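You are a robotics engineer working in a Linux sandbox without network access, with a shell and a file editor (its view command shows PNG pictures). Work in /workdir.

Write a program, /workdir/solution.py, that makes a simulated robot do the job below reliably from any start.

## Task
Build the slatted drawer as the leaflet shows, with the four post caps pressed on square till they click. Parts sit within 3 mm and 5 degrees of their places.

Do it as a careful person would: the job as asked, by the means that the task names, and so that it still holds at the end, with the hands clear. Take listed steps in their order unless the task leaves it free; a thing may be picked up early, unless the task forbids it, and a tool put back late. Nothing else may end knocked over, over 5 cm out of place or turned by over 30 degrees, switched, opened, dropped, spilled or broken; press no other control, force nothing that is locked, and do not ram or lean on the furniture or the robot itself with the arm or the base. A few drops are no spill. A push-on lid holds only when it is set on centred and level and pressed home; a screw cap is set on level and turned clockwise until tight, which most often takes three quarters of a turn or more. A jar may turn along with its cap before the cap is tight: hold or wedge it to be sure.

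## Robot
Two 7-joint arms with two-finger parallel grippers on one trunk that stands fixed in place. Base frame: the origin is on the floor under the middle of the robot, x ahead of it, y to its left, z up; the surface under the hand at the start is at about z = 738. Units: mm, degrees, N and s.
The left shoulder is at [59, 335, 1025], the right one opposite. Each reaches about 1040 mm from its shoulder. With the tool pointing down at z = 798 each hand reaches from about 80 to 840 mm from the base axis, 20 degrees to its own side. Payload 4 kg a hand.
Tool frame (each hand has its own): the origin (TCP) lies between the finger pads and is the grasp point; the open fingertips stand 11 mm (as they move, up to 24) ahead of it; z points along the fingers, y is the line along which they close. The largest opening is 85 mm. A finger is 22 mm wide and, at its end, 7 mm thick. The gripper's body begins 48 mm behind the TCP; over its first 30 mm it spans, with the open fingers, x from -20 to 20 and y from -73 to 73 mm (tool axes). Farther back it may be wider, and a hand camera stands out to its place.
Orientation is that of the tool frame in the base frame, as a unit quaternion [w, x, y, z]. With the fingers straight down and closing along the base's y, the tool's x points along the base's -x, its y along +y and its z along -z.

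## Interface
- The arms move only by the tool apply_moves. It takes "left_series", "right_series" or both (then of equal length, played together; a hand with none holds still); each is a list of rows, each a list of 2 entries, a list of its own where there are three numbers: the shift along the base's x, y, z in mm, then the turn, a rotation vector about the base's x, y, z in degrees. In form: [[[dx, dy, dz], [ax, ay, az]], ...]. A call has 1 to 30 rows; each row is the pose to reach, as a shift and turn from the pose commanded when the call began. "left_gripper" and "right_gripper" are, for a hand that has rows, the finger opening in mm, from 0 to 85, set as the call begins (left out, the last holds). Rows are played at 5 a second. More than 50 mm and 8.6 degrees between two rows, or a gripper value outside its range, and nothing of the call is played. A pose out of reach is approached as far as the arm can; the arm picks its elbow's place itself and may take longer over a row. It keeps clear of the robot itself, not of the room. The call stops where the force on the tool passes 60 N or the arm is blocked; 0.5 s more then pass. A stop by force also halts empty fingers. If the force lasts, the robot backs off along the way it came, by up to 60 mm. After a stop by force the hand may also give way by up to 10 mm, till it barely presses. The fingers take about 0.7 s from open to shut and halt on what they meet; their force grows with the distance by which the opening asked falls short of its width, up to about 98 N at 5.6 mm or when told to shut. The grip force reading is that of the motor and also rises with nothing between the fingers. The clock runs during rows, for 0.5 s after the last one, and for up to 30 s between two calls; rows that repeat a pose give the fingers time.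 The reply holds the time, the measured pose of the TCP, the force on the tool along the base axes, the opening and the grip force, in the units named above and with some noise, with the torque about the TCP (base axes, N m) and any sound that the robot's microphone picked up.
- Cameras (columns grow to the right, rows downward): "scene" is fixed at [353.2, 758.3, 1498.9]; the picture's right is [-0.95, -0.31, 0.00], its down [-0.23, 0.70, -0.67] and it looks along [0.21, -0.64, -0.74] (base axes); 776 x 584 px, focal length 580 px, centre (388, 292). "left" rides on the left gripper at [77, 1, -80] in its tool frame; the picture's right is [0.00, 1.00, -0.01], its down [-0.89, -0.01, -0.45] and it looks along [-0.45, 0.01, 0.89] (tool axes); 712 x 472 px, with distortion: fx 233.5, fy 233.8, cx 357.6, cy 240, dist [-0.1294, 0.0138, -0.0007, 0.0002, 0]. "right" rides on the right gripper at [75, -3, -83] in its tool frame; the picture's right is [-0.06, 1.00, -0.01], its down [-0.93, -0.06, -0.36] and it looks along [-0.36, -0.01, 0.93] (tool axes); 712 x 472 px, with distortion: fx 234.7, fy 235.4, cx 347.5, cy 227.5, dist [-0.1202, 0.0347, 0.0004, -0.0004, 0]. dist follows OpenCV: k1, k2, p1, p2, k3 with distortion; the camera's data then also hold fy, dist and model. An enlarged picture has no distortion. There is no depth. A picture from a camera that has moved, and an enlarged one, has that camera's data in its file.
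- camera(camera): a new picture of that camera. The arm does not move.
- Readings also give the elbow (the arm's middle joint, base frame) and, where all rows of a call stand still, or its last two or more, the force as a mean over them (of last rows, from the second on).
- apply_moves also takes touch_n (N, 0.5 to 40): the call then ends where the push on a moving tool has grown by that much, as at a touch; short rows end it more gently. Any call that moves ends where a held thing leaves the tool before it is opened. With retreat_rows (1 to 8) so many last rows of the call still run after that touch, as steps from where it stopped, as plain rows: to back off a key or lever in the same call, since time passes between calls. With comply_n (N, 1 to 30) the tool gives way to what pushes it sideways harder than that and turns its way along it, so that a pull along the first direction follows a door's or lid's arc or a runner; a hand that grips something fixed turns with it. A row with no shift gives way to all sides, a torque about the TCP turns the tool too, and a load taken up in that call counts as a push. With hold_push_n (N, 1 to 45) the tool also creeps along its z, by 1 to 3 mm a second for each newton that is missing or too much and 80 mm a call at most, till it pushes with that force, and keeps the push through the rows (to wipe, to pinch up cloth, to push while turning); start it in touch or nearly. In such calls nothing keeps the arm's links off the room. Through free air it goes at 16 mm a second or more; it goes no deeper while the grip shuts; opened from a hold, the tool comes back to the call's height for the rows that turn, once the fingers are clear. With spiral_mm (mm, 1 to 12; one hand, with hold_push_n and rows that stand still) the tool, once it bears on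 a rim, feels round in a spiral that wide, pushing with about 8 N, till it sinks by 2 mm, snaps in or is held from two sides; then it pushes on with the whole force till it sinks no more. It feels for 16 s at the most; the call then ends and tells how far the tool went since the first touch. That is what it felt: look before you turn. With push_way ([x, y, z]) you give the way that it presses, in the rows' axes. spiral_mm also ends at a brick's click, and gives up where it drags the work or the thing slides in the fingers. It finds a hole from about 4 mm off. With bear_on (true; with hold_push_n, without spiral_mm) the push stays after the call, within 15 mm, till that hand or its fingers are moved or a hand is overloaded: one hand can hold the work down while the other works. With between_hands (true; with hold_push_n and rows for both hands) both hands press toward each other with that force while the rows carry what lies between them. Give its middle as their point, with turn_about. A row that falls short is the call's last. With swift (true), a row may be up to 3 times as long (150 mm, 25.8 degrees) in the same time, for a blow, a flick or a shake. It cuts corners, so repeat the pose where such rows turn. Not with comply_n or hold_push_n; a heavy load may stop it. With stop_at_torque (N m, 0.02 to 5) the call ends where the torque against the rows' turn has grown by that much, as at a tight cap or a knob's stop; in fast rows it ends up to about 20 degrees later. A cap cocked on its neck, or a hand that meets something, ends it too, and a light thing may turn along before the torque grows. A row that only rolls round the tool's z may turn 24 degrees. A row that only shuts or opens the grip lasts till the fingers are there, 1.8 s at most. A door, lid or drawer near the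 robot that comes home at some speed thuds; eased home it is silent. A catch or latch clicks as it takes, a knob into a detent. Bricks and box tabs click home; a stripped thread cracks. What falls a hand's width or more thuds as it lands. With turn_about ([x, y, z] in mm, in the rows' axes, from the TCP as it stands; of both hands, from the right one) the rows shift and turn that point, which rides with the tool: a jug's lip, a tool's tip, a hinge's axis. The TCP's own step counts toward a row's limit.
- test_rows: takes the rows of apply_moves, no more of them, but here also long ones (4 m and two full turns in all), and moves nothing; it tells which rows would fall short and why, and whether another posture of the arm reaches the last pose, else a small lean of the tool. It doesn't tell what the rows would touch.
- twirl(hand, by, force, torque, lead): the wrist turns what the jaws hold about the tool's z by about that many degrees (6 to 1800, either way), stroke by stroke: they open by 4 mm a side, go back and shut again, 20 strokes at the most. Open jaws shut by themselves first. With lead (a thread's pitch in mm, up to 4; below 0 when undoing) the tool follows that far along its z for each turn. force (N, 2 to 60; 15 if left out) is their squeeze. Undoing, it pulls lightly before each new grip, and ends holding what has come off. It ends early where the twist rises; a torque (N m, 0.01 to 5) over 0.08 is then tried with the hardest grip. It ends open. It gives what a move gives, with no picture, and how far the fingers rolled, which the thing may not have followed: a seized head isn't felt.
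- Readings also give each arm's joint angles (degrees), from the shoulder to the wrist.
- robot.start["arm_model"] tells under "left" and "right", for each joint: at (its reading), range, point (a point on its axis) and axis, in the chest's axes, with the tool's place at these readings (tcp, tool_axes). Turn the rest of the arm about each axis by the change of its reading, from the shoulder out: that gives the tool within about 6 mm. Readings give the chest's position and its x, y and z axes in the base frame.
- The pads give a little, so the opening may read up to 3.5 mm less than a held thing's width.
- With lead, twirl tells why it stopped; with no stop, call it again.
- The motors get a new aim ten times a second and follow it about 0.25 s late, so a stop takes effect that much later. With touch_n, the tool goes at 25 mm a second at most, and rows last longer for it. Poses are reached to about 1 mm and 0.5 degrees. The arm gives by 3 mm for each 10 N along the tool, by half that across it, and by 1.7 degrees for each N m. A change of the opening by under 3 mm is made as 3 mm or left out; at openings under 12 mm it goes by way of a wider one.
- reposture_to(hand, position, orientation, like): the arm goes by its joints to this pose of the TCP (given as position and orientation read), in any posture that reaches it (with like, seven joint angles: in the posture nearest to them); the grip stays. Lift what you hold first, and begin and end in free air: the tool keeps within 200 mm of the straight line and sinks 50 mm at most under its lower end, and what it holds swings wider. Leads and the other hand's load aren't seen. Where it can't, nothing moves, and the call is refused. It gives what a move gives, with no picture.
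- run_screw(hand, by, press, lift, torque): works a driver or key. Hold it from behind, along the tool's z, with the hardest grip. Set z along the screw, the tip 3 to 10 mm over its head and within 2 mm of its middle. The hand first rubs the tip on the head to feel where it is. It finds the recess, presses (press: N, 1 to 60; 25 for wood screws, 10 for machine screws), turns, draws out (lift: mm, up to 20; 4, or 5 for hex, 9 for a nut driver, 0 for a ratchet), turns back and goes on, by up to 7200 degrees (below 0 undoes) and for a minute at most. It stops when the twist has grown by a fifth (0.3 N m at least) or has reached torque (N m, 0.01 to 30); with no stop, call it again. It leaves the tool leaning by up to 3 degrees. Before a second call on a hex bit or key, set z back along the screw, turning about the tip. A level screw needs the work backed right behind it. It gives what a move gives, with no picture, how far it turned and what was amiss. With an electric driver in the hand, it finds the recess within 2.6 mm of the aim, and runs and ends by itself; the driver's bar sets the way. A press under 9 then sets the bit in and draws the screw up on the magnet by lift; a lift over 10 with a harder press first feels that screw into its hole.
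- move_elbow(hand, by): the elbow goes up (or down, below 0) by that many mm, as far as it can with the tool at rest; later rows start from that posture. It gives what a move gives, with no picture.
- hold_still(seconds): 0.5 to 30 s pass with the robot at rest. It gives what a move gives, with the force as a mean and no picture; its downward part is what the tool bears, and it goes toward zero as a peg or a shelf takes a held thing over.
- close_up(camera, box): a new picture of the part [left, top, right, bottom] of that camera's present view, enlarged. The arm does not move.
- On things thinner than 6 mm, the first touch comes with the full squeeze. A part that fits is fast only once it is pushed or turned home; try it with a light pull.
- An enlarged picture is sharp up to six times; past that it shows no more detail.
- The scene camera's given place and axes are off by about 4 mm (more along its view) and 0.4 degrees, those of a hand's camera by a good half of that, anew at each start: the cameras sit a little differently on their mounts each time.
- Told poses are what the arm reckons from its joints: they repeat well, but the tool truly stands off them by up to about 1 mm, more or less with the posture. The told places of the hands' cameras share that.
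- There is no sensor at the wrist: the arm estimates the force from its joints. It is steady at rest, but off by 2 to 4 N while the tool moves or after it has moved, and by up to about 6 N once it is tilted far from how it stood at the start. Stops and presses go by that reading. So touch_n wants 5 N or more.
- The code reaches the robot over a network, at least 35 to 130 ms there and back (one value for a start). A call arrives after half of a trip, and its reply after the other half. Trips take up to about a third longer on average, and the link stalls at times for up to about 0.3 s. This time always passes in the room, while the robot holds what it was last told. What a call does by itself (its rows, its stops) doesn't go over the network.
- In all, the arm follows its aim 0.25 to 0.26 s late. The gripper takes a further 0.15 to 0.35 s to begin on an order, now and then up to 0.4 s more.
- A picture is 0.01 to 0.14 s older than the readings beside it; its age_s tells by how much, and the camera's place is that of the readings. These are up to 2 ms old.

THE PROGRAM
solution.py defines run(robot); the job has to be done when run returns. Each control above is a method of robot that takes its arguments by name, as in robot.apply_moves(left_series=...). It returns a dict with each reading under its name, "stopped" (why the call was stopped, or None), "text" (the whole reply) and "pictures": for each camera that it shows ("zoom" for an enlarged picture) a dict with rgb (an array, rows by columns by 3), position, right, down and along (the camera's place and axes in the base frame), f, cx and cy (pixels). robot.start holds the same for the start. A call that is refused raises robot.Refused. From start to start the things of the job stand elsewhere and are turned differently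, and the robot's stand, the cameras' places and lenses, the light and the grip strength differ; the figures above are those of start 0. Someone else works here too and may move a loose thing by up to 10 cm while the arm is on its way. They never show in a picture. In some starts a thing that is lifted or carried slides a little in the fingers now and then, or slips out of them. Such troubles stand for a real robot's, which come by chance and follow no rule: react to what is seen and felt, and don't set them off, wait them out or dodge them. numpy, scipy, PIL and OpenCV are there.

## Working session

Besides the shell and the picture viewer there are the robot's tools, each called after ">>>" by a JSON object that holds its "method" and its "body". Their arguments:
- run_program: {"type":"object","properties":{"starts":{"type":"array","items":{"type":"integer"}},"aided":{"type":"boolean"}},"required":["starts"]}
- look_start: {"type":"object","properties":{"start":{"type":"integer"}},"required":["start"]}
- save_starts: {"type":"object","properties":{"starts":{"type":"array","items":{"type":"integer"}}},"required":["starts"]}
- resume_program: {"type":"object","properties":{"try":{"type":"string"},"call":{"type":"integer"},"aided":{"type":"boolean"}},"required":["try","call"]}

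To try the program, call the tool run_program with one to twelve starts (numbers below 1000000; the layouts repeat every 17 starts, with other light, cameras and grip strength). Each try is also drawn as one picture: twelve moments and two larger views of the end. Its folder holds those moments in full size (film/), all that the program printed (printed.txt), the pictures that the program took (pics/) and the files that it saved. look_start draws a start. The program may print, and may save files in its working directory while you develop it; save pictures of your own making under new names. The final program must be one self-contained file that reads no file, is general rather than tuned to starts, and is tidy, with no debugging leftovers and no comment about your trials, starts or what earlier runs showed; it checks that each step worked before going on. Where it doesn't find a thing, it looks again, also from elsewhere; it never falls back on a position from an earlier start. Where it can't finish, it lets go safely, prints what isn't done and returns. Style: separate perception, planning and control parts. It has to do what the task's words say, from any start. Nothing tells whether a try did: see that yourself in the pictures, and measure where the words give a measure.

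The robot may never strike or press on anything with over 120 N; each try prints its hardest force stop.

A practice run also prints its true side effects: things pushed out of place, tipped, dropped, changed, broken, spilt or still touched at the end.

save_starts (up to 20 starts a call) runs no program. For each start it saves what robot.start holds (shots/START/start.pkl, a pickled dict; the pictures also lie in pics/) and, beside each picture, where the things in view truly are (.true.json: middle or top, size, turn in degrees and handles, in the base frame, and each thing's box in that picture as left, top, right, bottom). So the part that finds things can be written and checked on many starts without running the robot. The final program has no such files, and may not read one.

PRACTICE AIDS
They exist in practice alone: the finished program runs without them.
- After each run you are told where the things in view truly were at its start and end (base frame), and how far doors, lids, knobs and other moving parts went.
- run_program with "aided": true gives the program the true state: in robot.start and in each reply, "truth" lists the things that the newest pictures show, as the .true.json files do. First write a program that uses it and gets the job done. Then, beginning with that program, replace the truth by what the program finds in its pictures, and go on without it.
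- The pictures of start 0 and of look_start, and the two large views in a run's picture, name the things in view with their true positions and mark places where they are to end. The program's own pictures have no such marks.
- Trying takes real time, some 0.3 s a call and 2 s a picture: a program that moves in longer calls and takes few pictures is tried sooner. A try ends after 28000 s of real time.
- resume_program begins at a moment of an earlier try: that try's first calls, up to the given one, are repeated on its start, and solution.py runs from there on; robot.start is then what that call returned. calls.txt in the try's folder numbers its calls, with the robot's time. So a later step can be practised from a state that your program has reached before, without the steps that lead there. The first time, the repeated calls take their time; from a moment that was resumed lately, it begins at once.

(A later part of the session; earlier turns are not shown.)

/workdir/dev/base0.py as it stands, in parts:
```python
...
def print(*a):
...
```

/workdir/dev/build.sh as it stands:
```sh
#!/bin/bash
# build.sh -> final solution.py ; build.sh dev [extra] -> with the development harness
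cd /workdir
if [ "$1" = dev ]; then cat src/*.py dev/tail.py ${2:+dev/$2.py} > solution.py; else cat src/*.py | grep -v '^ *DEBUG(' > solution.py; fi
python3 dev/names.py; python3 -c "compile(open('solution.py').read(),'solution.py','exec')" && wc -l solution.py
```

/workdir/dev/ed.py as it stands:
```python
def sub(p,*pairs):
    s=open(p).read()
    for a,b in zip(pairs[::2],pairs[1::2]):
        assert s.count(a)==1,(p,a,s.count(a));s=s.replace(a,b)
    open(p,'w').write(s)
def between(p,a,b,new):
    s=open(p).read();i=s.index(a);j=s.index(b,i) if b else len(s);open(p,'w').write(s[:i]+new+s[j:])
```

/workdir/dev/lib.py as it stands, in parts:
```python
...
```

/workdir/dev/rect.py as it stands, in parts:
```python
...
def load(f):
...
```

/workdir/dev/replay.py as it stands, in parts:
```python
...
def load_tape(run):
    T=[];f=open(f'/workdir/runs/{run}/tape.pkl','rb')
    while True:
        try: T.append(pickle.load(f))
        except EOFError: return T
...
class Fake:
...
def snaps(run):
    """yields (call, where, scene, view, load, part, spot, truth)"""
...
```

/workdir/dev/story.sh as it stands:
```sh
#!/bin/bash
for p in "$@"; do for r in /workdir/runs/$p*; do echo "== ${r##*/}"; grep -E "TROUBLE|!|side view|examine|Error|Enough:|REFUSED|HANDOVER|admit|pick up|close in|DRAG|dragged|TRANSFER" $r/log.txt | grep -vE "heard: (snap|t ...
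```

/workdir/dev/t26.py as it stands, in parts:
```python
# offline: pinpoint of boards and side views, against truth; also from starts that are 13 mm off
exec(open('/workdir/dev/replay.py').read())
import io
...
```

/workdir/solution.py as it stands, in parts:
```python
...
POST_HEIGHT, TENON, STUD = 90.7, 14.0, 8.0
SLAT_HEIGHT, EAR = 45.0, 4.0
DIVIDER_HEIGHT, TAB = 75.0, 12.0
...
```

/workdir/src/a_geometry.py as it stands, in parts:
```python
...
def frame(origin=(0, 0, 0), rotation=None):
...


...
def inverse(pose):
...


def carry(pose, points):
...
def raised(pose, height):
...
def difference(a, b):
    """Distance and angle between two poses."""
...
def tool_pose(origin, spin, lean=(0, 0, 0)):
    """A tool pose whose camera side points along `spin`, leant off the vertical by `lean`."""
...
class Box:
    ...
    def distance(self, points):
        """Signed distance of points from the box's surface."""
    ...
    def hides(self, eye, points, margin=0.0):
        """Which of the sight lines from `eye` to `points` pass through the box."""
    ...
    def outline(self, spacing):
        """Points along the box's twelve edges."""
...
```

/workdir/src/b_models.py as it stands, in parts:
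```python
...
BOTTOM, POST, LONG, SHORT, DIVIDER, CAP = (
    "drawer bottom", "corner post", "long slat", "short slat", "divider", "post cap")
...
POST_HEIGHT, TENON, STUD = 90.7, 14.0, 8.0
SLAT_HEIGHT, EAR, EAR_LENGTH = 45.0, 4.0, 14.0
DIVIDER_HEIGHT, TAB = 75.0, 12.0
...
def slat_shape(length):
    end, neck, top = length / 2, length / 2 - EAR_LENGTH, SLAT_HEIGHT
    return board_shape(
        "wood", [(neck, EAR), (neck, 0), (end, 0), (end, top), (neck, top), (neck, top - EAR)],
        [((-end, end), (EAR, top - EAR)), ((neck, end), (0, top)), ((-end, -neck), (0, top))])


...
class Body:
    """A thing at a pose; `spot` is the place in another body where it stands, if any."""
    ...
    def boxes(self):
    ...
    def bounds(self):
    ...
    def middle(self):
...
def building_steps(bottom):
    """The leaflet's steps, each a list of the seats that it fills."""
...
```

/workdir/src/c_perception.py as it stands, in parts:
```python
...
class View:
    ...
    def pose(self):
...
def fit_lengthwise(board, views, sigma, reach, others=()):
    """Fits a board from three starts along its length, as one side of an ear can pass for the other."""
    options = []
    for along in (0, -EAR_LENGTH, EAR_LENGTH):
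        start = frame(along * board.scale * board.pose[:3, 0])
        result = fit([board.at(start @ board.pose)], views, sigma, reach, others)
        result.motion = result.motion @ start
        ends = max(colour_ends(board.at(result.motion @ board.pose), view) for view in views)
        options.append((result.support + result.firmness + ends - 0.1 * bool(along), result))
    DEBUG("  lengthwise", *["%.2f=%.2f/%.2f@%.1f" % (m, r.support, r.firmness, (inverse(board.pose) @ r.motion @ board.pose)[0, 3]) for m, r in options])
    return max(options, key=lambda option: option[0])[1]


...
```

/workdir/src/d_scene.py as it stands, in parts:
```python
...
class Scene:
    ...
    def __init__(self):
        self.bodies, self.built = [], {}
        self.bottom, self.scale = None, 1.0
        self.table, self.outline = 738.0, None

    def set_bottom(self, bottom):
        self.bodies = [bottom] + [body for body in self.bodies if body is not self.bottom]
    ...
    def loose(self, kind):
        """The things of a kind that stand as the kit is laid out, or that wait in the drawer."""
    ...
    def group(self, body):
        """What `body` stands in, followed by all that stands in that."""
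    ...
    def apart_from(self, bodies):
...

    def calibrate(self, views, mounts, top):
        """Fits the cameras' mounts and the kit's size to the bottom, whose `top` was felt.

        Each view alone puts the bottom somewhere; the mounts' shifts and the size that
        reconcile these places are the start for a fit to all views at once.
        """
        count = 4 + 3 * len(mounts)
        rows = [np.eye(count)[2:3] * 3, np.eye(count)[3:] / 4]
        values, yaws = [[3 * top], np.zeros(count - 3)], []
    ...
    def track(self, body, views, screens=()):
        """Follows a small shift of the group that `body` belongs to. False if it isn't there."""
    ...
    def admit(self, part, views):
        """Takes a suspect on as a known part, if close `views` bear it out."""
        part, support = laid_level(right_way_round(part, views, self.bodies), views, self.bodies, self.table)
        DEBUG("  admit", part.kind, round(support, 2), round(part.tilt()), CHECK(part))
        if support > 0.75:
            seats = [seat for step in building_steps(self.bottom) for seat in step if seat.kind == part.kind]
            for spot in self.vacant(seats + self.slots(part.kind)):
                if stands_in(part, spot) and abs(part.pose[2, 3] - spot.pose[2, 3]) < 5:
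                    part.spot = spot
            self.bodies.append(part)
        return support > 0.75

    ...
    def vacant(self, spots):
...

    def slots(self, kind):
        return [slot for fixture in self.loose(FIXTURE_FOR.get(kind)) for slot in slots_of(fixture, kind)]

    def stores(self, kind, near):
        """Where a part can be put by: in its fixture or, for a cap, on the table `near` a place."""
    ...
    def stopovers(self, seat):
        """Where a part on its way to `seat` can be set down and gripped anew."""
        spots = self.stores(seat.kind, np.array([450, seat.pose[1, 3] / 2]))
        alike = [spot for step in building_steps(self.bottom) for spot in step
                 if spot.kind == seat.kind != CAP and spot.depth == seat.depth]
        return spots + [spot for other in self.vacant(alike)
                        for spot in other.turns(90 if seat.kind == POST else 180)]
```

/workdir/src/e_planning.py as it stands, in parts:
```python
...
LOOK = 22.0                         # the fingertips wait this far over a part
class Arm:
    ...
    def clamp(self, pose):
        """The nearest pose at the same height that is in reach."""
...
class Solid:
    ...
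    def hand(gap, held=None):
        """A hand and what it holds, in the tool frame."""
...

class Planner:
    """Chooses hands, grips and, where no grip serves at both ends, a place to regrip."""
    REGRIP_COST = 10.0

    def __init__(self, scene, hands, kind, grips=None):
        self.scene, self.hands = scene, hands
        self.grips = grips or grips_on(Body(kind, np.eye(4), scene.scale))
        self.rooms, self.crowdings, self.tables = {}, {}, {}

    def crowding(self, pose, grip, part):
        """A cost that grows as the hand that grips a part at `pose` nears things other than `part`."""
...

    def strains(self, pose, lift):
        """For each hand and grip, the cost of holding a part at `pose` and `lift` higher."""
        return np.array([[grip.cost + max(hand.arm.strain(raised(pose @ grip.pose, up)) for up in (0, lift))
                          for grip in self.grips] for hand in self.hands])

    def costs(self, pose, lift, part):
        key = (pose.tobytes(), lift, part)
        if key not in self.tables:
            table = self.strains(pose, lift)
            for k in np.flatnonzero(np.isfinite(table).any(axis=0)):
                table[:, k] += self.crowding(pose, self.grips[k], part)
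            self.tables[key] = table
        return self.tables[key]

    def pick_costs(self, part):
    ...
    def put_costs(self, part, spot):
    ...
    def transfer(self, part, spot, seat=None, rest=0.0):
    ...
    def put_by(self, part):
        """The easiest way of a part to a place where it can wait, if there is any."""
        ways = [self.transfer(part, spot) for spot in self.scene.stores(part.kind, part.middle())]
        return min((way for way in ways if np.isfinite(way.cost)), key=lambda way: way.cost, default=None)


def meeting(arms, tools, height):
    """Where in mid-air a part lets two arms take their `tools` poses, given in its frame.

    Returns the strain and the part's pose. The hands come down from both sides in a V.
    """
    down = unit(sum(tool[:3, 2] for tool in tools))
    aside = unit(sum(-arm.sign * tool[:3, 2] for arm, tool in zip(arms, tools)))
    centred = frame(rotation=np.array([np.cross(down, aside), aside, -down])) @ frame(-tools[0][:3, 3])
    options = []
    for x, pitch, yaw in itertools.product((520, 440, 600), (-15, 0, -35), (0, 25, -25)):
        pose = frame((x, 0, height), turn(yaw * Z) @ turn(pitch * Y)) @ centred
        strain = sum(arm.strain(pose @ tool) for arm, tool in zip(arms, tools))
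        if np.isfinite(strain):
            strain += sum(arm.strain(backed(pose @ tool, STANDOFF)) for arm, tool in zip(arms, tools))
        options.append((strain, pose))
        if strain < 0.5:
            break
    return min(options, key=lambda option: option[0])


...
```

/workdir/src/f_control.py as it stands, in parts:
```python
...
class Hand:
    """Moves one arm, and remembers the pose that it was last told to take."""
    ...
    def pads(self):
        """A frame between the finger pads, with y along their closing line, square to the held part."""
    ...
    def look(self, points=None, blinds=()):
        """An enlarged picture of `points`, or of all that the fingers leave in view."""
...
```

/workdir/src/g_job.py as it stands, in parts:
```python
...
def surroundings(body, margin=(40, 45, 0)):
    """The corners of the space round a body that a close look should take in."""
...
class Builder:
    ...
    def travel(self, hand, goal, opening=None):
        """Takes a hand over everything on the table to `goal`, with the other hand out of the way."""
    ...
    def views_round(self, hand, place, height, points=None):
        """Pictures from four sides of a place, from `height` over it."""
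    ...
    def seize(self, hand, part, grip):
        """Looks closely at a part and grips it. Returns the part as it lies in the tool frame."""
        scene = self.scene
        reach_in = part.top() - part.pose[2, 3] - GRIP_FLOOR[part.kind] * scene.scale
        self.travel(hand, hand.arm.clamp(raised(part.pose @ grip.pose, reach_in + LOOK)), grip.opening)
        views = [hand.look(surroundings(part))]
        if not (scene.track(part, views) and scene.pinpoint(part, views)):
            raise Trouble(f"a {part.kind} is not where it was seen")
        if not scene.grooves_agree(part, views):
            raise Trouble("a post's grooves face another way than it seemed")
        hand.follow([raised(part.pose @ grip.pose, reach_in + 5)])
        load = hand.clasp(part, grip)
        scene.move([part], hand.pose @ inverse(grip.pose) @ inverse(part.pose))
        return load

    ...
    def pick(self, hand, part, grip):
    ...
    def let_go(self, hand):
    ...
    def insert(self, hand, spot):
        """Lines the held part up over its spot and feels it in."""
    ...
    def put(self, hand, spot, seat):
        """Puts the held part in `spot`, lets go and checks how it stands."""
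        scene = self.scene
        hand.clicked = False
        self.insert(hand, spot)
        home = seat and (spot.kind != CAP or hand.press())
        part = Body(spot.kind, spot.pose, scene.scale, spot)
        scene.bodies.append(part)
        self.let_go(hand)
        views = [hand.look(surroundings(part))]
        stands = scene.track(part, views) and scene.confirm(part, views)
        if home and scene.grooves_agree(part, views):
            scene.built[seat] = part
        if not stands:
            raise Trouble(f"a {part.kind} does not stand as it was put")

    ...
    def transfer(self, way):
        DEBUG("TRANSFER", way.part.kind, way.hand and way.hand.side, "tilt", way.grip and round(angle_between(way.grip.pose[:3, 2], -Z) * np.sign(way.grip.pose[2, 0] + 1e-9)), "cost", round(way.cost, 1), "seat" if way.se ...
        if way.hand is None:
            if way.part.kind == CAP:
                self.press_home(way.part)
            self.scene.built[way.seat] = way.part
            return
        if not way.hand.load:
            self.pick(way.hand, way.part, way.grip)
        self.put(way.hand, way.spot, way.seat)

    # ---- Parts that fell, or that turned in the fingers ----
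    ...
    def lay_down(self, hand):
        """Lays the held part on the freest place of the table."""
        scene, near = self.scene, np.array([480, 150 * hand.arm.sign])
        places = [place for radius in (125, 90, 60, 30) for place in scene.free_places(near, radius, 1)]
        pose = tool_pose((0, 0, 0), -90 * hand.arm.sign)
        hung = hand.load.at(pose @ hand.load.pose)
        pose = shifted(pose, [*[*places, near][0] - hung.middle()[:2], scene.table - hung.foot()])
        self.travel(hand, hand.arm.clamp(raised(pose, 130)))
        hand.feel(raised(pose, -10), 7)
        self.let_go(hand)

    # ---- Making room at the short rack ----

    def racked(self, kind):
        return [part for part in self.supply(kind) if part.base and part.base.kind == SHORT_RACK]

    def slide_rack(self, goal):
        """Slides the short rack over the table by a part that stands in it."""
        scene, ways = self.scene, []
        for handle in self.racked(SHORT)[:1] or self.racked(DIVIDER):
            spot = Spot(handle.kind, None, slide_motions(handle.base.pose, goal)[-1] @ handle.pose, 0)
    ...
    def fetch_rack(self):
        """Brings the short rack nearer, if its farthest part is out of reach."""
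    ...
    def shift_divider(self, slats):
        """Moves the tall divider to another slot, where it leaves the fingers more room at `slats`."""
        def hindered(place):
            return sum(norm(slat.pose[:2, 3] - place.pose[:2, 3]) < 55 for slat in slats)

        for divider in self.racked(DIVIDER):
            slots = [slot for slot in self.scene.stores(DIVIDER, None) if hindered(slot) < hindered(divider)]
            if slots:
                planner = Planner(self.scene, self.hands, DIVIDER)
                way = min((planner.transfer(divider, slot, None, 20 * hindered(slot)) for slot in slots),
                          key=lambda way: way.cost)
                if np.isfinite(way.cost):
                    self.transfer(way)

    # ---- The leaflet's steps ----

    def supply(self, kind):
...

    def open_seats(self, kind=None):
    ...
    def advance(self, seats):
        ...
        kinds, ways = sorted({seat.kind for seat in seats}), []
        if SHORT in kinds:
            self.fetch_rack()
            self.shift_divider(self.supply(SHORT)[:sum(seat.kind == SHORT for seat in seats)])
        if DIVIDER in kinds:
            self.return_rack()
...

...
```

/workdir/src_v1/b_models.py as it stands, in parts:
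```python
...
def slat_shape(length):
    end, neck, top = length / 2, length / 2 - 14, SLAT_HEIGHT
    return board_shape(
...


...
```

```bash
cd /workdir && python3 - <<'E'
import sys; sys.path.insert(0,'dev')
from ed import *
sub('src/c_perception.py','from three starts','from several starts',
'''    for along in (0, -EAR_LENGTH, EAR_LENGTH):
        start = frame(along * board.scale * board.pose[:3, 0])''','''    for along in range(-18, 19, 6):
        start = frame(along * board.pose[:3, 0])''',
'- 0.1 * bool(along)','- 0.15 * bool(along)')
sub('src/b_models.py','SLAT_HEIGHT, EAR, EAR_LENGTH = 45.0, 4.0, 14.0','SLAT_HEIGHT, EAR = 45.0, 4.0','length / 2 - EAR_LENGTH,','length / 2 - 14,')
sub('src/d_scene.py','''        self.table, self.outline = 738.0, None
''','''        self.table, self.outline = 738.0, None
        self.mishaps = []       # the tool's poses at both ends of the transfers that went wrong
''','''    def calibrate(''','''    def in_sight(self, part, eye):
        """Whether most of a part can be seen from `eye`."""
        points = part.bounds().outline(8)
        hidden = [box.hides(eye, points) for other in self.apart_from(self.group(part)) for box in other.boxes()]
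        return np.any(hidden, axis=0).mean() < 0.4

    def finished(self):
        """The scene with the whole drawer standing in it."""
        scene = copy(self)
        scene.bodies = self.bodies + [Body(seat.kind, seat.pose, self.scale, seat) for seat in self.seats()]
        return scene

    def calibrate(''',
'''            seats = [seat for step in building_steps(self.bottom) for seat in step if seat.kind == part.kind]
            for spot in self.vacant(seats + self.slots(part.kind)):''','''            for spot in self.vacant(self.seats(part.kind) + self.slots(part.kind)):''',
'''    def slots(self, kind):''','''    def seats(self, kind=None):
        return [seat for step in building_steps(self.bottom) for seat in step if kind in (None, seat.kind)]

    def slots(self, kind):''',
'''        alike = [spot for step in building_steps(self.bottom) for spot in step
                 if spot.kind == seat.kind != CAP and spot.depth == seat.depth]
''','''        alike = [spot for spot in self.seats(seat.kind) if spot.depth == seat.depth and seat.kind != CAP]
''')
sub('src/e_planning.py','''            for k in np.flatnonzero(np.isfinite(table).any(axis=0)):
                table[:, k] += self.crowding(pose, self.grips[k], part)
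''','''            for k in np.flatnonzero(np.isfinite(table).any(axis=0)):
                table[:, k] += self.crowding(pose, self.grips[k], part) + self.wariness(pose @ self.grips[k].pose)
''','''    def strains(self, pose, lift):''','''    def wariness(self, tool):
        """A cost for doing again what went wrong before."""
        return 2.5 * sum(max(difference(tool, other)) < 25 for other in self.scene.mishaps)

    def strains(self, pose, lift):''',
'''def meeting(arms''','''def way_out_for(cap, scene, hands):
    """A transfer to more room for a cap that the drawer's walls would hem in; None if it can stay."""
    if scene.bottom.bounds().distance(cap.middle()) > 70:
        return None
    now, later = Planner(scene, hands, CAP), Planner(scene.finished(), hands, CAP)
    ways = [now.transfer(cap, spot, None, later.put_costs(cap, spot).min())
            for spot in scene.stores(CAP, cap.middle())]
    way = min(ways, key=lambda way: way.cost, default=None)
    hemmed = later.pick_costs(cap).min() > now.pick_costs(cap).min() + 2
    return way if hemmed and way and np.isfinite(way.cost) else None


def meeting(arms''')
sub('src/g_job.py','''        self.travel(hand, hand.arm.clamp(raised(part.pose @ grip.pose, reach_in + LOOK)), grip.opening)
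        views = [hand.look(surroundings(part))]
''','''        over, views = hand.arm.clamp(raised(part.pose @ grip.pose, reach_in + LOOK)), []
        if not scene.in_sight(part, (over @ hand.camera)[:3, 3]):
            views = self.views_round(hand, part.middle(), scene.table + 185 - part.middle()[2], surroundings(part))
        self.travel(hand, over, grip.opening)
        views.append(hand.look(surroundings(part)))
''','''        if not way.hand.load:
            self.pick(way.hand, way.part, way.grip)
        self.put(way.hand, way.spot, way.seat)
''','''        ends = [pose @ way.grip.pose for pose in (way.part.pose, way.spot.pose)]
        try:
            if not way.hand.load:
                self.pick(way.hand, way.part, way.grip)
            self.put(way.hand, way.spot, way.seat)
        except Trouble:
            self.scene.mishaps += ends
            raise
''','''        pose = tool_pose((0, 0, 0), -90 * hand.arm.sign)
        hung''','''        pose = tool_pose((0, 0, 0), -90 * hand.arm.sign) @ inverse(hand.pads()) @ hand.pose
        hung''','''        self.let_go(hand)
        if not scene.track(rack, [hand.look(surroundings(rack))]) or difference(rack.pose, goal)[0] > 20:
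            raise''','''        self.let_go(hand)
        left_at = handle.pose
        seen = scene.track(rack, [hand.look(surroundings(rack))])
        handle.pose = left_at       # the rack may have lagged behind along the slot
        if not seen or difference(rack.pose, goal)[0] > 20:
            raise''','''    # ---- Making room at the short rack ----
''','''    # ---- Making room ----

    def free_caps(self):
        for cap in self.scene.loose(CAP):
            if way := way_out_for(cap, self.scene, self.hands):
                self.transfer(way)
''','''        if SHORT in kinds:
            self.fetch_rack()''','''        if SHORT in kinds:
            self.free_caps()
            self.fetch_rack()''')
sub('dev/t26.py',"[12:])","[12:].replace('0.','.'))","mg<.4","(mg<.25 and off==0)")
E
cat > dev/t28.py <<'E'
# offline: which caps would be moved early; is the part in sight at each pick
exec(open('/workdir/dev/replay.py').read())
done=set()
for run in sorted((os.path.basename(p) for g in sys.argv[1:] for p in glob.glob('runs/'+g)),reverse=True):
    if not os.path.exists(f'runs/{run}/tape.pkl'): continue
    try:
        R=Fake(run);H=[Hand(R,'left'),Hand(R,'right')];del R;first=True
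        for s in snaps(run):
            if s.where[0]!='seize': continue
            S=s.S
            if first:
                first=False;t0=time.time()
                for c in S.loose(CAP):
                    d=S.bottom.bounds().distance(c.middle())
                    n,l=[Planner(q,H,CAP).pick_costs(c) for q in (S,S.finished())]
                    if d<70 or l.min()>3: w=way_out_for(c,S,H);print(run,'L%d'%(int(run.split('start')[1])%17),round(S.scale,2),np.round(c.middle()[:2]),'d',round(d),'now %.1f later %.1f n=%d'%(n.min(),l.min(),np.isfinite(l).sum()),w and (np.round(w.spot.pose[:2,3]),round(float(w.cost),1),round(S.bottom.bounds().distance(w.spot.pose[:3,3]))),round(time.time()-t0,1))
            h=H[s.side=='right']
            if not S.in_sight(s.part,(s.tool@h.camera)[:3,3]): print('  hidden',run,s.i,s.part.kind)
    except Exception as e: print(run,repr(e)[:80])
E
(OMP_NUM_THREADS=1 timeout 570 python3 dev/t28.py '025*' '017*' '01[0-3]*' > /tmp/a.txt &  OMP_NUM_THREADS=1 timeout 570 python3 dev/t26.py '025*' '017*' | cut -c1-190 > /tmp/b.txt; wait); cat /tmp/a.txt; grep -v side /tmp/b.txt; grep side /tmp/b.txt | awk '{for(i=1;i<NF;i++) if($i=="->" && ($(i+1)>2 || $(i+1)<-2)) print}'; grep -c side /tmp/b.txt
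```

```text
025_start218 L14 0.93 [ 416. -325.] d 323 now 3.1 later 3.1 n=15 None 0.3
025_start217 L13 0.95 [ 658. -218.] d 60 now 0.6 later 1.4 n=8 None 3.3
025_start213 L9 0.97 [678. -18.] d 33 now 0.9 later inf n=0 (array([ 700., -160.]), 1.7, 124) 2.8
  hidden 025_start213 259 post cap
  hidden 025_start213 295 post cap
  hidden 025_start213 332 post cap
  hidden 025_start213 368 post cap
  hidden 025_start213 405 post cap
  hidden 025_start213 441 post cap
017_start9 L9 0.97 [679. -19.] d 33 now 0.9 later inf n=0 (array([ 700., -160.]), 1.7, 124) 2.7
017_start14 L14 0.93 [ 416. -325.] d 323 now 3.2 later 3.2 n=15 None 0.6
017_start13 L13 0.95 [ 658. -217.] d 59 now 0.6 later 1.4 n=7 None 3.6
013_start4 L4 1.06 [ 258. -119.] d 40 now 1.2 later 7.9 n=4 (array([ 320., -240.]), 3.8, 52) 3.7
013_start13 L13 0.95 [ 658. -217.] d 59 now 0.6 later 1.4 n=7 None 3.4
012_start4 L4 1.06 [ 258. -119.] d 40 now 1.2 later 7.9 n=4 (array([ 320., -240.]), 3.8, 52) 3.5
012_start13 L13 0.95 [ 658. -217.] d 59 now 0.6 later 1.4 n=7 None 3.5
011_start9 L9 0.97 [678. -19.] d 33 now 0.9 later inf n=0 (array([ 660., -160.]), 1.7, 111) 2.3
011_start3 L3 1.01 [711. -91.] d 53 now 1.3 later 2.9 n=7 None 3.3
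011_start13 L13 0.95 [ 658. -217.] d 59 now 0.6 later 1.4 n=7 None 3.2
011_start1 L1 0.93 [423. 184.] d 62 now 0.4 later 1.2 n=24 None 4.0
025_start218 171 divider 0 2.4  lengthwise 1.88=.89/.06@-6.5 3.65=.97/.85@-.5 3.69=.98/.88@-.5 3.87=.99/.89@-.4 3.69=.98/.88@-.4 .98=.88/.00@12.0 .68=.83/.00@18.0
025_start218 171 divider 9 2.4  lengthwise 3.68=.98/.87@-9.3 3.66=.98/.86@-9.3 3.75=.99/.92@-9.2 1.71=.92/.19@-2.5 .82=.86/.00@6.1 .66=.81/.00@11.7 .61=.76/.00@18.0
165 [0.63953996 0.62067373] [2.41731608 2.44172791]
 side 017_start8 457 divider -3.6 -> -3.6 0.75=0.58/0.32@-17.2 0.73=0.58/0.30@-17.0 3.80=0.99/0.99@0.0 3.95=0.99/0.99@0.0 3.80=0.98/0.98@0.0 0.94=0.57/0.12@9.0 0.35=0.43/0.05@23.5
24
```

```bash
cd /workdir && python3 - <<'E'
import sys; sys.path.insert(0,'dev')
from ed import *
between('src/e_planning.py','    ways = [now.transfer(cap','def meeting(arms','''    costs = {spot: later.put_costs(cap, spot).min() for spot in scene.stores(CAP, cap.middle())}
    return cheapest(now.transfer(cap, spot, None, cost)
                    for spot, cost in costs.items() if cost + 3 < later.pick_costs(cap).min())


''')
sub('src/e_planning.py','''class Planner:''','''def cheapest(transfers):
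    """The cheapest of the transfers that can be made, or None."""
    return min((way for way in transfers if np.isfinite(way.cost)), key=lambda way: way.cost, default=None)


class Planner:''','''        ways = [self.transfer(part, spot) for spot in self.scene.stores(part.kind, part.middle())]
        return min((way for way in ways if np.isfinite(way.cost)), key=lambda way: way.cost, default=None)
''','''        return cheapest(self.transfer(part, spot) for spot in self.scene.stores(part.kind, part.middle()))
''')
between('src/g_job.py','            slots = [slot for slot in self.scene.stores(DIVIDER','    # ---- The leaflet','''            planner = Planner(self.scene, self.hands, DIVIDER)
            slots = [slot for slot in self.scene.stores(DIVIDER, None) if hindered(slot) < hindered(divider)]
            if way := cheapest(planner.transfer(divider, slot, None, 20 * hindered(slot)) for slot in slots):
                self.transfer(way)

''')
E
ls runs | wc -l; grep -H "slipped out" runs/*/log.txt | sed -E 's/runs\///; s/\/log.txt//' | cut -c1-90; grep -l "heard: snap" runs/*/log.txt | wc -l
```

```text
94
011_start1:111  207.6 TROUBLE a corner post slipped out of the left hand
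011_start5: 78  155.0 TROUBLE a corner post slipped out of the right hand
014_start108: 83  165.8 TROUBLE a corner post slipped out of the right hand
014_start111:276  522.6 TROUBLE a short slat slipped out of the left hand
017_start11:311  687.9 TROUBLE a long slat slipped out of the left hand
017_start14:320  664.0 TROUBLE a long slat slipped out of the left hand
017_start14:514 1019.6 TROUBLE a post cap slipped out of the right hand
017_start16:108  206.3 TROUBLE a corner post slipped out of the right hand
017_start6: 66  128.9 TROUBLE a corner post slipped out of the right hand
017_start8:312  635.6 TROUBLE a divider slipped out of the left hand
017_start8:526 1093.0 TROUBLE a divider slipped out of the left hand
017_start9:186  375.4 TROUBLE a short slat slipped out of the left hand
025_start214:253  493.8 TROUBLE a divider slipped out of the left hand
025_start214:315  593.2 TROUBLE a post cap slipped out of the right hand
025_start216:347  701.3 TROUBLE a post cap slipped out of the left hand
29
```

```bash
cd /workdir && cat > dev/t29.py <<'E'
# offline: share of a cap's carried rows from which it would fall into the drawer
exec(open('/workdir/dev/replay.py').read())
tot=[]
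for run in sorted(os.path.basename(p) for g in sys.argv[1:] for p in glob.glob('runs/'+g)):
    T=load_tape(run);out=[]
    for s in snaps(run):
        if s.where[0]=='sight' and s.load and s.load.kind==CAP and s.spot.base:
            P=[];j=s.i-1
            while T[j][0]=='apply_moves' and 'touch_n' not in T[j][1]:
                rows=T[j][1].get(s.side+'_series')
                if rows: P=[np.add(T[j-1][2][s.side+'_position'],r[0]) for r in rows]+P
                j-=1
            P=np.array(P)
            if len(P)<3: continue
            L=carry(inverse(s.S.bottom.pose),P+0.5*np.gradient(P,axis=0))/s.S.scale
            ins=(np.abs(L[:,0])<112)&(np.abs(L[:,1])<67);out.append((ins.sum(),len(P)+5))
    print(run,*['%d/%d'%o for o in out]);tot+=out
print(np.sum(tot,0))
E
OMP_NUM_THREADS=1 python3 dev/t29.py '025*'
```

```text
025_start204 0/18 0/36 6/23 0/23
025_start213
025_start214 6/21 4/17 0/14 0/22
025_start215 0/15 0/17 4/25 0/19
025_start216 5/36 0/27 9/30 0/26
025_start217 5/22 0/17 0/21 0/23
025_start218 0/20 10/28 0/20 10/32
025_start219
025_start220 0/24 0/32 7/22 3/19
[ 69 649]
```

```bash
cd /workdir && dev/build.sh dev && OMP_NUM_THREADS=1 timeout 570 python3 dev/t28.py '025_start213' '013_start4' '011_start3'| grep -v hidden; rm -rf runs/00[1-9]*/pics runs/00[1-9]*/film
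```

```text
2627 solution.py
025_start213 L9 0.97 [678. -18.] d 33 now 0.9 later inf n=0 (array([ 700., -160.]), 1.7, 124) 2.5
013_start4 L4 1.06 [ 258. -119.] d 40 now 1.2 later 7.9 n=4 (array([ 320., -240.]), 3.8, 52) 3.2
011_start3 L3 1.01 [711. -91.] d 53 now 1.3 later 2.9 n=7 None 2.3
```

>>> {"method": "run_program", "body": {"starts": [213,219,205,206,207,208,209,210,211,212], "aided": true}}

```text
start 213: the program ran to its end; ended at 744 s after 387 calls; force stops 0; side effects: none; picture: runs/026_start213/film.png
truly, at the start (base frame, mm): drawer bottom middle [572.0, 83.0, 746.0], turned -96.0 degrees; corner post middle [604.0, -214.0, 798.0], turned 127.0 degrees; corner post middle [637.0, -259.0, 798.0], turned 34.0 degrees; corner post middle [670.0, -305.0, 798.0], turned 122.0 degrees; corner post middle [704.0, -351.0, 798.0], turned 132.0 degrees; long slat middle [409.0, 439.0, 771.0], turned 81.0 degrees; long slat middle [442.0, 434.0, 771.0], turned 81.0 degrees; long slat middle [475.0, 429.0, 771.0], turned 81.0 degrees; long slat middle [508.0, 424.0, 771.0], turned 81.0 degrees; short slat middle [612.0, 401.0, 771.0], turned 77.0 degrees; short slat middle [644.0, 394.0, 771.0], turned 77.0 degrees; short slat middle [677.0, 386.0, 771.0], turned -104.0 degrees; short slat middle [709.0, 379.0, 771.0], turned 77.0 degrees; divider middle [741.0, 372.0, 795.0], turned 77.0 degrees; post cap middle [678.0, -19.0, 744.0], turned -102.0 degrees; post cap middle [440.0, -238.0, 744.0], turned 63.0 degrees
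truly, at the end (base frame, mm): drawer bottom middle [575.0, 84.0, 746.0], turned -96.0 degrees; corner post middle [655.0, 188.0, 796.0], turned 174.0 degrees; corner post middle [630.0, -35.0, 796.0], turned 84.0 degrees; corner post middle [495.0, -20.0, 796.0], turned -6.0 degrees; corner post middle [519.0, 203.0, 796.0], turned -96.0 degrees; long slat middle [643.0, 77.0, 821.0], turned 84.0 degrees; long slat middle [507.0, 92.0, 777.0], turned -96.0 degrees; long slat middle [643.0, 76.0, 777.0], turned 84.0 degrees; long slat middle [507.0, 92.0, 821.0], turned -96.0 degrees; short slat middle [563.0, -27.0, 777.0], turned 174.0 degrees; short slat middle [587.0, 196.0, 777.0], turned 174.0 degrees; short slat middle [563.0, -27.0, 821.0], turned -6.0 degrees; short slat middle [587.0, 196.0, 821.0], turned 174.0 degrees; divider middle [575.0, 84.0, 786.0], turned 174.0 degrees; post cap middle [495.0, -20.0, 850.0], turned 84.0 degrees; post cap middle [655.0, 188.0, 850.0], turned 84.0 degrees
The drawer is built, and all four caps have clicked.

start 219: the program ran to its end; ended at 948 s after 526 calls; force stops 0; side effects: none; picture: runs/026_start219/film.png
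truly, at the start (base frame, mm): drawer bottom middle [595.0, -92.0, 745.0], turned -2.0 degrees; corner post middle [555.0, -307.0, 801.0], turned -93.0 degrees; corner post middle [552.0, -369.0, 801.0], turned -93.0 degrees; corner post middle [549.0, -430.0, 801.0], turned -3.0 degrees; corner post middle [546.0, -491.0, 801.0], turned 90.0 degrees; long slat middle [504.0, 215.0, 772.0], turned 66.0 degrees; long slat middle [537.0, 201.0, 772.0], turned 66.0 degrees; long slat middle [570.0, 187.0, 772.0], turned 66.0 degrees; long slat middle [603.0, 172.0, 772.0], turned 66.0 degrees; short slat middle [645.0, 106.0, 772.0], turned 82.0 degrees; short slat middle [680.0, 101.0, 772.0], turned 82.0 degrees; short slat middle [716.0, 96.0, 772.0], turned 82.0 degrees; short slat middle [751.0, 91.0, 772.0], turned 82.0 degrees; divider middle [787.0, 85.0, 799.0], turned 82.0 degrees; post cap middle [736.0, -411.0, 743.0], turned -163.0 degrees; post cap middle [543.0, -573.0, 743.0], turned 56.0 degrees
truly, at the end (base frame, mm): drawer bottom middle [539.0, -75.0, 745.0], turned -9.0 degrees; corner post middle [671.0, -23.0, 800.0], turned 172.0 degrees; corner post middle [647.0, -169.0, 800.0], turned 81.0 degrees; corner post middle [407.0, -129.0, 800.0], turned -10.0 degrees; corner post middle [431.0, 17.0, 800.0], turned -101.0 degrees; long slat middle [528.0, -149.0, 826.0], turned 170.0 degrees; long slat middle [551.0, -3.0, 779.0], turned 171.0 degrees; long slat middle [550.0, -4.0, 826.0], turned 171.0 degrees; long slat middle [528.0, -148.0, 779.0], turned 171.0 degrees; short slat middle [659.0, -96.0, 778.0], turned 81.0 degrees; short slat middle [419.0, -56.0, 778.0], turned -100.0 degrees; short slat middle [419.0, -57.0, 826.0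], turned -100.0 degrees; short slat middle [659.0, -97.0, 826.0], turned -99.0 degrees; divider middle [640.0, 55.0, 798.0], turned 83.0 degrees; post cap middle [736.0, -411.0, 743.0], turned -163.0 degrees; post cap middle [543.0, -573.0, 743.0], turned 56.0 degrees
Not done: the rack did not slide to where it should. Not in place: 1 x divider, 4 x post cap

start 205: the program ran to its end; ended at 691 s after 342 calls; force stops 0; side effects: none; picture: runs/026_start205/film.png
truly, at the start (base frame, mm): drawer bottom middle [581.0, 166.0, 746.0], turned -70.0 degrees; corner post middle [488.0, 8.0, 796.0], turned 11.0 degrees; corner post middle [498.0, -46.0, 796.0], turned -171.0 degrees; corner post middle [508.0, -99.0, 796.0], turned 6.0 degrees; corner post middle [517.0, -153.0, 796.0], turned 101.0 degrees; long slat middle [382.0, 415.0, 769.0], turned 104.0 degrees; long slat middle [413.0, 423.0, 769.0], turned 104.0 degrees; long slat middle [444.0, 431.0, 769.0], turned 104.0 degrees; long slat middle [475.0, 439.0, 769.0], turned -76.0 degrees; short slat middle [598.0, 427.0, 769.0], turned 96.0 degrees; short slat middle [630.0, 430.0, 769.0], turned 96.0 degrees; short slat middle [661.0, 433.0, 769.0], turned 96.0 degrees; short slat middle [693.0, 437.0, 769.0], turned 96.0 degrees; divider middle [726.0, 426.0, 793.0], turned 96.0 degrees; post cap middle [423.0, 184.0, 744.0], turned -98.0 degrees; post cap middle [607.0, -162.0, 744.0], turned 22.0 degrees
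truly, at the end (base frame, mm): drawer bottom middle [588.0, 167.0, 746.0], turned -71.0 degrees; corner post middle [560.0, 44.0, 794.0], turned 18.0 degrees; corner post middle [491.0, 249.0, 794.0], turned -70.0 degrees; corner post middle [685.0, 86.0, 794.0], turned 109.0 degrees; corner post middle [616.0, 291.0, 794.0], turned -161.0 degrees; long slat middle [650.0, 188.0, 817.0], turned 109.0 degrees; long slat middle [526.0, 147.0, 817.0], turned 108.0 degrees; long slat middle [650.0, 188.0, 775.0], turned -72.0 degrees; long slat middle [526.0, 146.0, 775.0], turned -72.0 degrees; short slat middle [553.0, 270.0, 775.0], turned -162.0 degrees; short slat middle [622.0, 65.0, 775.0], turned -162.0 degrees; short slat middle [622.0, 65.0, 817.0], turned -162.0 degrees; short slat middle [553.0, 269.0, 817.0], turned -162.0 degrees; divider middle [587.0, 167.0, 784.0], turned -161.0 degrees; post cap middle [491.0, 249.0, 846.0], turned -71.0 degrees; post cap middle [560.0, 44.0, 846.0], turned 108.0 degrees
The drawer is built, and all four caps have clicked.

start 206: the program ran to its end; ended at 776 s after 391 calls; force stops 0; side effects: none; picture: runs/026_start206/film.png
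truly, at the start (base frame, mm): drawer bottom middle [443.0, 229.0, 745.0], turned -73.0 degrees; corner post middle [592.0, 51.0, 802.0], turned 178.0 degrees; corner post middle [594.0, -11.0, 802.0], turned 6.0 degrees; corner post middle [597.0, -73.0, 802.0], turned 2.0 degrees; corner post middle [599.0, -135.0, 802.0], turned 92.0 degrees; long slat middle [313.0, 510.0, 772.0], turned 89.0 degrees; long slat middle [350.0, 510.0, 772.0], turned 89.0 degrees; long slat middle [386.0, 509.0, 772.0], turned 89.0 degrees; long slat middle [422.0, 509.0, 772.0], turned 89.0 degrees; short slat middle [542.0, 537.0, 772.0], turned -47.0 degrees; short slat middle [568.0, 562.0, 772.0], turned 134.0 degrees; short slat middle [594.0, 588.0, 772.0], turned 134.0 degrees; short slat middle [621.0, 613.0, 772.0], turned 134.0 degrees; divider middle [647.0, 638.0, 799.0], turned 134.0 degrees; post cap middle [660.0, 174.0, 742.0], turned 105.0 degrees; post cap middle [747.0, -44.0, 742.0], turned -153.0 degrees
truly, at the end (base frame, mm): drawer bottom middle [445.0, 230.0, 745.0], turned -73.0 degrees; corner post middle [553.0, 133.0, 800.0], turned 107.0 degrees; corner post middle [482.0, 369.0, 800.0], turned -163.0 degrees; corner post middle [338.0, 327.0, 800.0], turned -73.0 degrees; corner post middle [409.0, 90.0, 800.0], turned 16.0 degrees; long slat middle [518.0, 251.0, 827.0], turned -74.0 degrees; long slat middle [374.0, 209.0, 827.0], turned -73.0 degrees; long slat middle [518.0, 251.0, 778.0], turned -73.0 degrees; long slat middle [374.0, 208.0, 778.0], turned -73.0 degrees; short slat middle [481.0, 111.0, 778.0], turned 17.0 degrees; short slat middle [411.0, 348.0, 778.0], turned -164.0 degrees; short slat middle [481.0, 111.0, 827.0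], turned -163.0 degrees; short slat middle [411.0, 348.0, 827.0], turned -164.0 degrees; divider middle [446.0, 230.0, 788.0], turned -163.0 degrees; post cap middle [553.0, 133.0, 859.0], turned -163.0 degrees; post cap middle [482.0, 369.0, 859.0], turned -163.0 degrees
The drawer is built, and all four caps have clicked.

start 207: the program ran to its end; ended at 768 s after 385 calls; force stops 0; side effects: none; picture: runs/026_start207/film.png
truly, at the start (base frame, mm): drawer bottom middle [597.0, 38.0, 756.0], turned 5.0 degrees; corner post middle [621.0, -107.0, 810.0], turned 10.0 degrees; corner post middle [626.0, -166.0, 810.0], turned -86.0 degrees; corner post middle [630.0, -224.0, 810.0], turned -171.0 degrees; corner post middle [635.0, -283.0, 810.0], turned 8.0 degrees; long slat middle [414.0, 276.0, 782.0], turned 95.0 degrees; long slat middle [449.0, 279.0, 782.0], turned 95.0 degrees; long slat middle [483.0, 281.0, 782.0], turned 95.0 degrees; long slat middle [517.0, 284.0, 782.0], turned 95.0 degrees; short slat middle [587.0, 333.0, 782.0], turned 89.0 degrees; short slat middle [622.0, 332.0, 782.0], turned 88.0 degrees; short slat middle [656.0, 331.0, 782.0], turned 88.0 degrees; short slat middle [690.0, 329.0, 782.0], turned 88.0 degrees; divider middle [725.0, 328.0, 807.0], turned 88.0 degrees; post cap middle [515.0, -159.0, 754.0], turned 58.0 degrees; post cap middle [769.0, -247.0, 754.0], turned 49.0 degrees
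truly, at the end (base frame, mm): drawer bottom middle [597.0, 37.0, 756.0], turned 6.0 degrees; corner post middle [721.0, -23.0, 808.0], turned 96.0 degrees; corner post middle [707.0, 119.0, 808.0], turned -174.0 degrees; corner post middle [488.0, -46.0, 808.0], turned 6.0 degrees; corner post middle [474.0, 95.0, 808.0], turned -85.0 degrees; long slat middle [590.0, 107.0, 833.0], turned 6.0 degrees; long slat middle [605.0, -34.0, 833.0], turned 6.0 degrees; long slat middle [605.0, -34.0, 788.0], turned 6.0 degrees; long slat middle [591.0, 107.0, 788.0], turned 6.0 degrees; short slat middle [714.0, 48.0, 788.0], turned 96.0 degrees; short slat middle [481.0, 25.0, 788.0], turned 96.0 degrees; short slat middle [481.0, 24.0, 833.0], turned 96.0 degrees; short slat middle [714.0, 49.0, 833.0], turned 96.0 degrees; divider middle [598.0, 37.0, 797.0], turned 96.0 degrees; post cap middle [707.0, 119.0, 864.0], turned 96.0 degrees; post cap middle [721.0, -23.0, 864.0], turned 6.0 degrees
The drawer is built, and all four caps have clicked.

start 208: the program ran to its end; ended at 717 s after 358 calls; force stops 0; side effects: none; picture: runs/026_start208/film.png
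truly, at the start (base frame, mm): drawer bottom middle [390.0, -53.0, 752.0], turned -92.0 degrees; corner post middle [492.0, -258.0, 809.0], turned -13.0 degrees; corner post middle [478.0, -318.0, 809.0], turned -103.0 degrees; corner post middle [463.0, -377.0, 809.0], turned 168.0 degrees; corner post middle [449.0, -437.0, 809.0], turned -16.0 degrees; long slat middle [319.0, 236.0, 779.0], turned 85.0 degrees; long slat middle [355.0, 233.0, 779.0], turned 85.0 degrees; long slat middle [391.0, 230.0, 779.0], turned -95.0 degrees; long slat middle [427.0, 226.0, 779.0], turned 85.0 degrees; short slat middle [519.0, 246.0, 779.0], turned 82.0 degrees; short slat middle [554.0, 241.0, 779.0], turned 82.0 degrees; short slat middle [590.0, 235.0, 779.0], turned 82.0 degrees; short slat middle [626.0, 230.0, 779.0], turned 82.0 degrees; divider middle [661.0, 225.0, 806.0], turned 82.0 degrees; post cap middle [302.0, -359.0, 750.0], turned 94.0 degrees; post cap middle [257.0, -265.0, 750.0], turned -178.0 degrees
truly, at the end (base frame, mm): drawer bottom middle [391.0, -53.0, 752.0], turned -92.0 degrees; corner post middle [313.0, -173.0, 807.0], turned -1.0 degrees; corner post middle [320.0, 71.0, 807.0], turned -92.0 degrees; corner post middle [469.0, 67.0, 807.0], turned 178.0 degrees; corner post middle [462.0, -177.0, 807.0], turned 88.0 degrees; long slat middle [317.0, -50.0, 833.0], turned 88.0 degrees; long slat middle [466.0, -55.0, 786.0], turned 88.0 degrees; long slat middle [316.0, -50.0, 786.0], turned -92.0 degrees; long slat middle [466.0, -55.0, 833.0], turned 88.0 degrees; short slat middle [394.0, 69.0, 786.0], turned 179.0 degrees; short slat middle [388.0, -175.0, 786.0], turned 178.0 degrees; short slat middle [394.0, 69.0, 833.0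], turned 178.0 degrees; short slat middle [387.0, -175.0, 833.0], turned 178.0 degrees; divider middle [391.0, -53.0, 795.0], turned 178.0 degrees; post cap middle [469.0, 67.0, 865.0], turned 178.0 degrees; post cap middle [313.0, -173.0, 865.0], turned -92.0 degrees
The drawer is built, and all four caps have clicked.

start 209: the program ran to its end; ended at 690 s after 335 calls; force stops 0; side effects: none; picture: runs/026_start209/film.png
truly, at the start (base frame, mm): drawer bottom middle [519.0, 167.0, 739.0], turned -83.0 degrees; corner post middle [518.0, -40.0, 792.0], turned 4.0 degrees; corner post middle [522.0, -97.0, 792.0], turned -80.0 degrees; corner post middle [526.0, -155.0, 792.0], turned -82.0 degrees; corner post middle [530.0, -212.0, 792.0], turned 7.0 degrees; long slat middle [354.0, 484.0, 765.0], turned 74.0 degrees; long slat middle [386.0, 475.0, 765.0], turned 74.0 degrees; long slat middle [419.0, 466.0, 765.0], turned 74.0 degrees; long slat middle [451.0, 457.0, 765.0], turned 74.0 degrees; short slat middle [555.0, 473.0, 765.0], turned 85.0 degrees; short slat middle [589.0, 471.0, 765.0], turned 86.0 degrees; short slat middle [622.0, 469.0, 765.0], turned 86.0 degrees; short slat middle [656.0, 467.0, 765.0], turned 86.0 degrees; divider middle [689.0, 465.0, 789.0], turned 86.0 degrees; post cap middle [513.0, -294.0, 737.0], turned -134.0 degrees; post cap middle [682.0, 111.0, 737.0], turned -88.0 degrees
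truly, at the end (base frame, mm): drawer bottom middle [520.0, 167.0, 739.0], turned -83.0 degrees; corner post middle [603.0, 62.0, 790.0], turned 97.0 degrees; corner post middle [437.0, 272.0, 790.0], turned -83.0 degrees; corner post middle [575.0, 288.0, 790.0], turned -173.0 degrees; corner post middle [464.0, 45.0, 790.0], turned 7.0 degrees; long slat middle [451.0, 159.0, 815.0], turned -83.0 degrees; long slat middle [589.0, 176.0, 815.0], turned -83.0 degrees; long slat middle [451.0, 158.0, 770.0], turned -83.0 degrees; long slat middle [589.0, 175.0, 770.0], turned -83.0 degrees; short slat middle [506.0, 280.0, 770.0], turned -173.0 degrees; short slat middle [534.0, 54.0, 770.0], turned -173.0 degrees; short slat middle [534.0, 54.0, 815.0], turned -173.0 degrees; short slat middle [506.0, 280.0, 815.0], turned -173.0 degrees; divider middle [520.0, 167.0, 779.0], turned 7.0 degrees; post cap middle [603.0, 62.0, 845.0], turned -83.0 degrees; post cap middle [575.0, 288.0, 845.0], turned -83.0 degrees
The drawer is built, and all four caps have clicked.

start 210: the program ran to its end; ended at 712 s after 362 calls; force stops 0; side effects: none; picture: runs/026_start210/film.png
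truly, at the start (base frame, mm): drawer bottom middle [582.0, -73.0, 757.0], turned 170.0 degrees; corner post middle [490.0, -246.0, 809.0], turned -32.0 degrees; corner post middle [461.0, -293.0, 809.0], turned -122.0 degrees; corner post middle [431.0, -340.0, 809.0], turned -116.0 degrees; corner post middle [402.0, -387.0, 809.0], turned -128.0 degrees; long slat middle [375.0, 209.0, 782.0], turned 78.0 degrees; long slat middle [407.0, 202.0, 782.0], turned 78.0 degrees; long slat middle [439.0, 195.0, 782.0], turned 78.0 degrees; long slat middle [476.0, 210.0, 782.0], turned 78.0 degrees; short slat middle [590.0, 227.0, 782.0], turned 105.0 degrees; short slat middle [622.0, 235.0, 782.0], turned 105.0 degrees; short slat middle [653.0, 244.0, 782.0], turned 105.0 degrees; short slat middle [685.0, 252.0, 782.0], turned 105.0 degrees; divider middle [716.0, 261.0, 806.0], turned 105.0 degrees; post cap middle [301.0, -437.0, 756.0], turned -114.0 degrees; post cap middle [318.0, -77.0, 756.0], turned -170.0 degrees
truly, at the end (base frame, mm): drawer bottom middle [584.0, -74.0, 757.0], turned 170.0 degrees; corner post middle [464.0, -121.0, 807.0], turned -11.0 degrees; corner post middle [487.0, 12.0, 807.0], turned -100.0 degrees; corner post middle [681.0, -159.0, 807.0], turned 80.0 degrees; corner post middle [705.0, -26.0, 807.0], turned 170.0 degrees; long slat middle [573.0, -141.0, 831.0], turned -10.0 degrees; long slat middle [596.0, -7.0, 788.0], turned 170.0 degrees; long slat middle [573.0, -140.0, 788.0], turned -10.0 degrees; long slat middle [596.0, -7.0, 831.0], turned 170.0 degrees; short slat middle [475.0, -55.0, 788.0], turned 80.0 degrees; short slat middle [693.0, -92.0, 788.0], turned 80.0 degrees; short slat middle [693.0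, -93.0, 831.0], turned 80.0 degrees; short slat middle [475.0, -55.0, 831.0], turned 80.0 degrees; divider middle [585.0, -74.0, 796.0], turned 80.0 degrees; post cap middle [705.0, -26.0, 860.0], turned 80.0 degrees; post cap middle [487.0, 12.0, 860.0], turned 80.0 degrees
The drawer is built, and all four caps have clicked.

start 211: the program ran to its end; ended at 702 s after 345 calls; force stops 0; side effects: none; picture: runs/026_start211/film.png
truly, at the start (base frame, mm): drawer bottom middle [564.0, 72.0, 753.0], turned 97.0 degrees; corner post middle [568.0, -106.0, 803.0], turned -7.0 degrees; corner post middle [558.0, -159.0, 803.0], turned -101.0 degrees; corner post middle [547.0, -213.0, 803.0], turned -103.0 degrees; corner post middle [537.0, -266.0, 803.0], turned -105.0 degrees; long slat middle [483.0, 373.0, 777.0], turned 68.0 degrees; long slat middle [512.0, 361.0, 777.0], turned 68.0 degrees; long slat middle [542.0, 349.0, 777.0], turned 68.0 degrees; long slat middle [572.0, 337.0, 777.0], turned 68.0 degrees; short slat middle [676.0, 318.0, 777.0], turned -66.0 degrees; short slat middle [705.0, 331.0, 777.0], turned 114.0 degrees; short slat middle [734.0, 344.0, 777.0], turned 114.0 degrees; short slat middle [763.0, 357.0, 777.0], turned 114.0 degrees; divider middle [792.0, 371.0, 800.0], turned -66.0 degrees; post cap middle [411.0, -118.0, 751.0], turned -154.0 degrees; post cap middle [327.0, -92.0, 751.0], turned -93.0 degrees
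truly, at the end (base frame, mm): drawer bottom middle [564.0, 71.0, 753.0], turned 98.0 degrees; corner post middle [615.0, 187.0, 801.0], turned -172.0 degrees; corner post middle [644.0, -28.0, 801.0], turned 98.0 degrees; corner post middle [484.0, 169.0, 801.0], turned -83.0 degrees; corner post middle [513.0, -45.0, 801.0], turned 8.0 degrees; long slat middle [499.0, 62.0, 782.0], turned -82.0 degrees; long slat middle [629.0, 79.0, 782.0], turned -82.0 degrees; long slat middle [629.0, 79.0, 825.0], turned -82.0 degrees; long slat middle [498.0, 62.0, 825.0], turned -82.0 degrees; short slat middle [578.0, -37.0, 782.0], turned 8.0 degrees; short slat middle [549.0, 178.0, 782.0], turned -172.0 degrees; short slat middle [578.0, -37.0, 825.0], turned -172.0 degrees; short slat middle [549.0, 178.0, 825.0], turned 8.0 degrees; divider middle [564.0, 71.0, 791.0], turned 8.0 degrees; post cap middle [484.0, 169.0, 853.0], turned -82.0 degrees; post cap middle [615.0, 187.0, 853.0], turned 7.0 degrees
The drawer is built, and all four caps have clicked.

start 212: the program ran to its end; ended at 823 s after 384 calls; force stops 0; side effects: none; picture: runs/026_start212/film.png
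truly, at the start (base frame, mm): drawer bottom middle [435.0, 106.0, 740.0], turned -180.0 degrees; corner post middle [478.0, -82.0, 794.0], turned 40.0 degrees; corner post middle [516.0, -127.0, 794.0], turned 135.0 degrees; corner post middle [554.0, -172.0, 794.0], turned 37.0 degrees; corner post middle [591.0, -217.0, 794.0], turned 134.0 degrees; long slat middle [308.0, 368.0, 766.0], turned 66.0 degrees; long slat middle [340.0, 354.0, 766.0], turned 66.0 degrees; long slat middle [372.0, 340.0, 766.0], turned 66.0 degrees; long slat middle [403.0, 327.0, 766.0], turned 66.0 degrees; short slat middle [515.0, 356.0, 766.0], turned 68.0 degrees; short slat middle [547.0, 343.0, 766.0], turned 68.0 degrees; short slat middle [578.0, 330.0, 766.0], turned 68.0 degrees; short slat middle [610.0, 317.0, 766.0], turned 68.0 degrees; divider middle [642.0, 304.0, 791.0], turned 68.0 degrees; post cap middle [407.0, -115.0, 738.0], turned -108.0 degrees; post cap middle [313.0, -217.0, 738.0], turned -90.0 degrees
truly, at the end (base frame, mm): drawer bottom middle [435.0, 106.0, 740.0], turned -180.0 degrees; corner post middle [551.0, 35.0, 792.0], turned 90.0 degrees; corner post middle [551.0, 177.0, 792.0], turned -180.0 degrees; corner post middle [318.0, 35.0, 792.0], turned 0.0 degrees; corner post middle [318.0, 177.0, 792.0], turned -90.0 degrees; long slat middle [435.0, 35.0, 817.0], turned 0.0 degrees; long slat middle [435.0, 177.0, 817.0], turned 0.0 degrees; long slat middle [435.0, 35.0, 772.0], turned 0.0 degrees; long slat middle [434.0, 177.0, 772.0], turned 0.0 degrees; short slat middle [551.0, 107.0, 772.0], turned -90.0 degrees; short slat middle [318.0, 106.0, 772.0], turned -90.0 degrees; short slat middle [318.0, 106.0, 817.0], turned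 -90.0 degrees; short slat middle [551.0, 106.0, 817.0], turned -90.0 degrees; divider middle [434.0, 106.0, 781.0], turned -90.0 degrees; post cap middle [551.0, 177.0, 848.0], turned 0.0 degrees; post cap middle [551.0, 35.0, 848.0], turned -90.0 degrees
The drawer is built, and all four caps have clicked.
```

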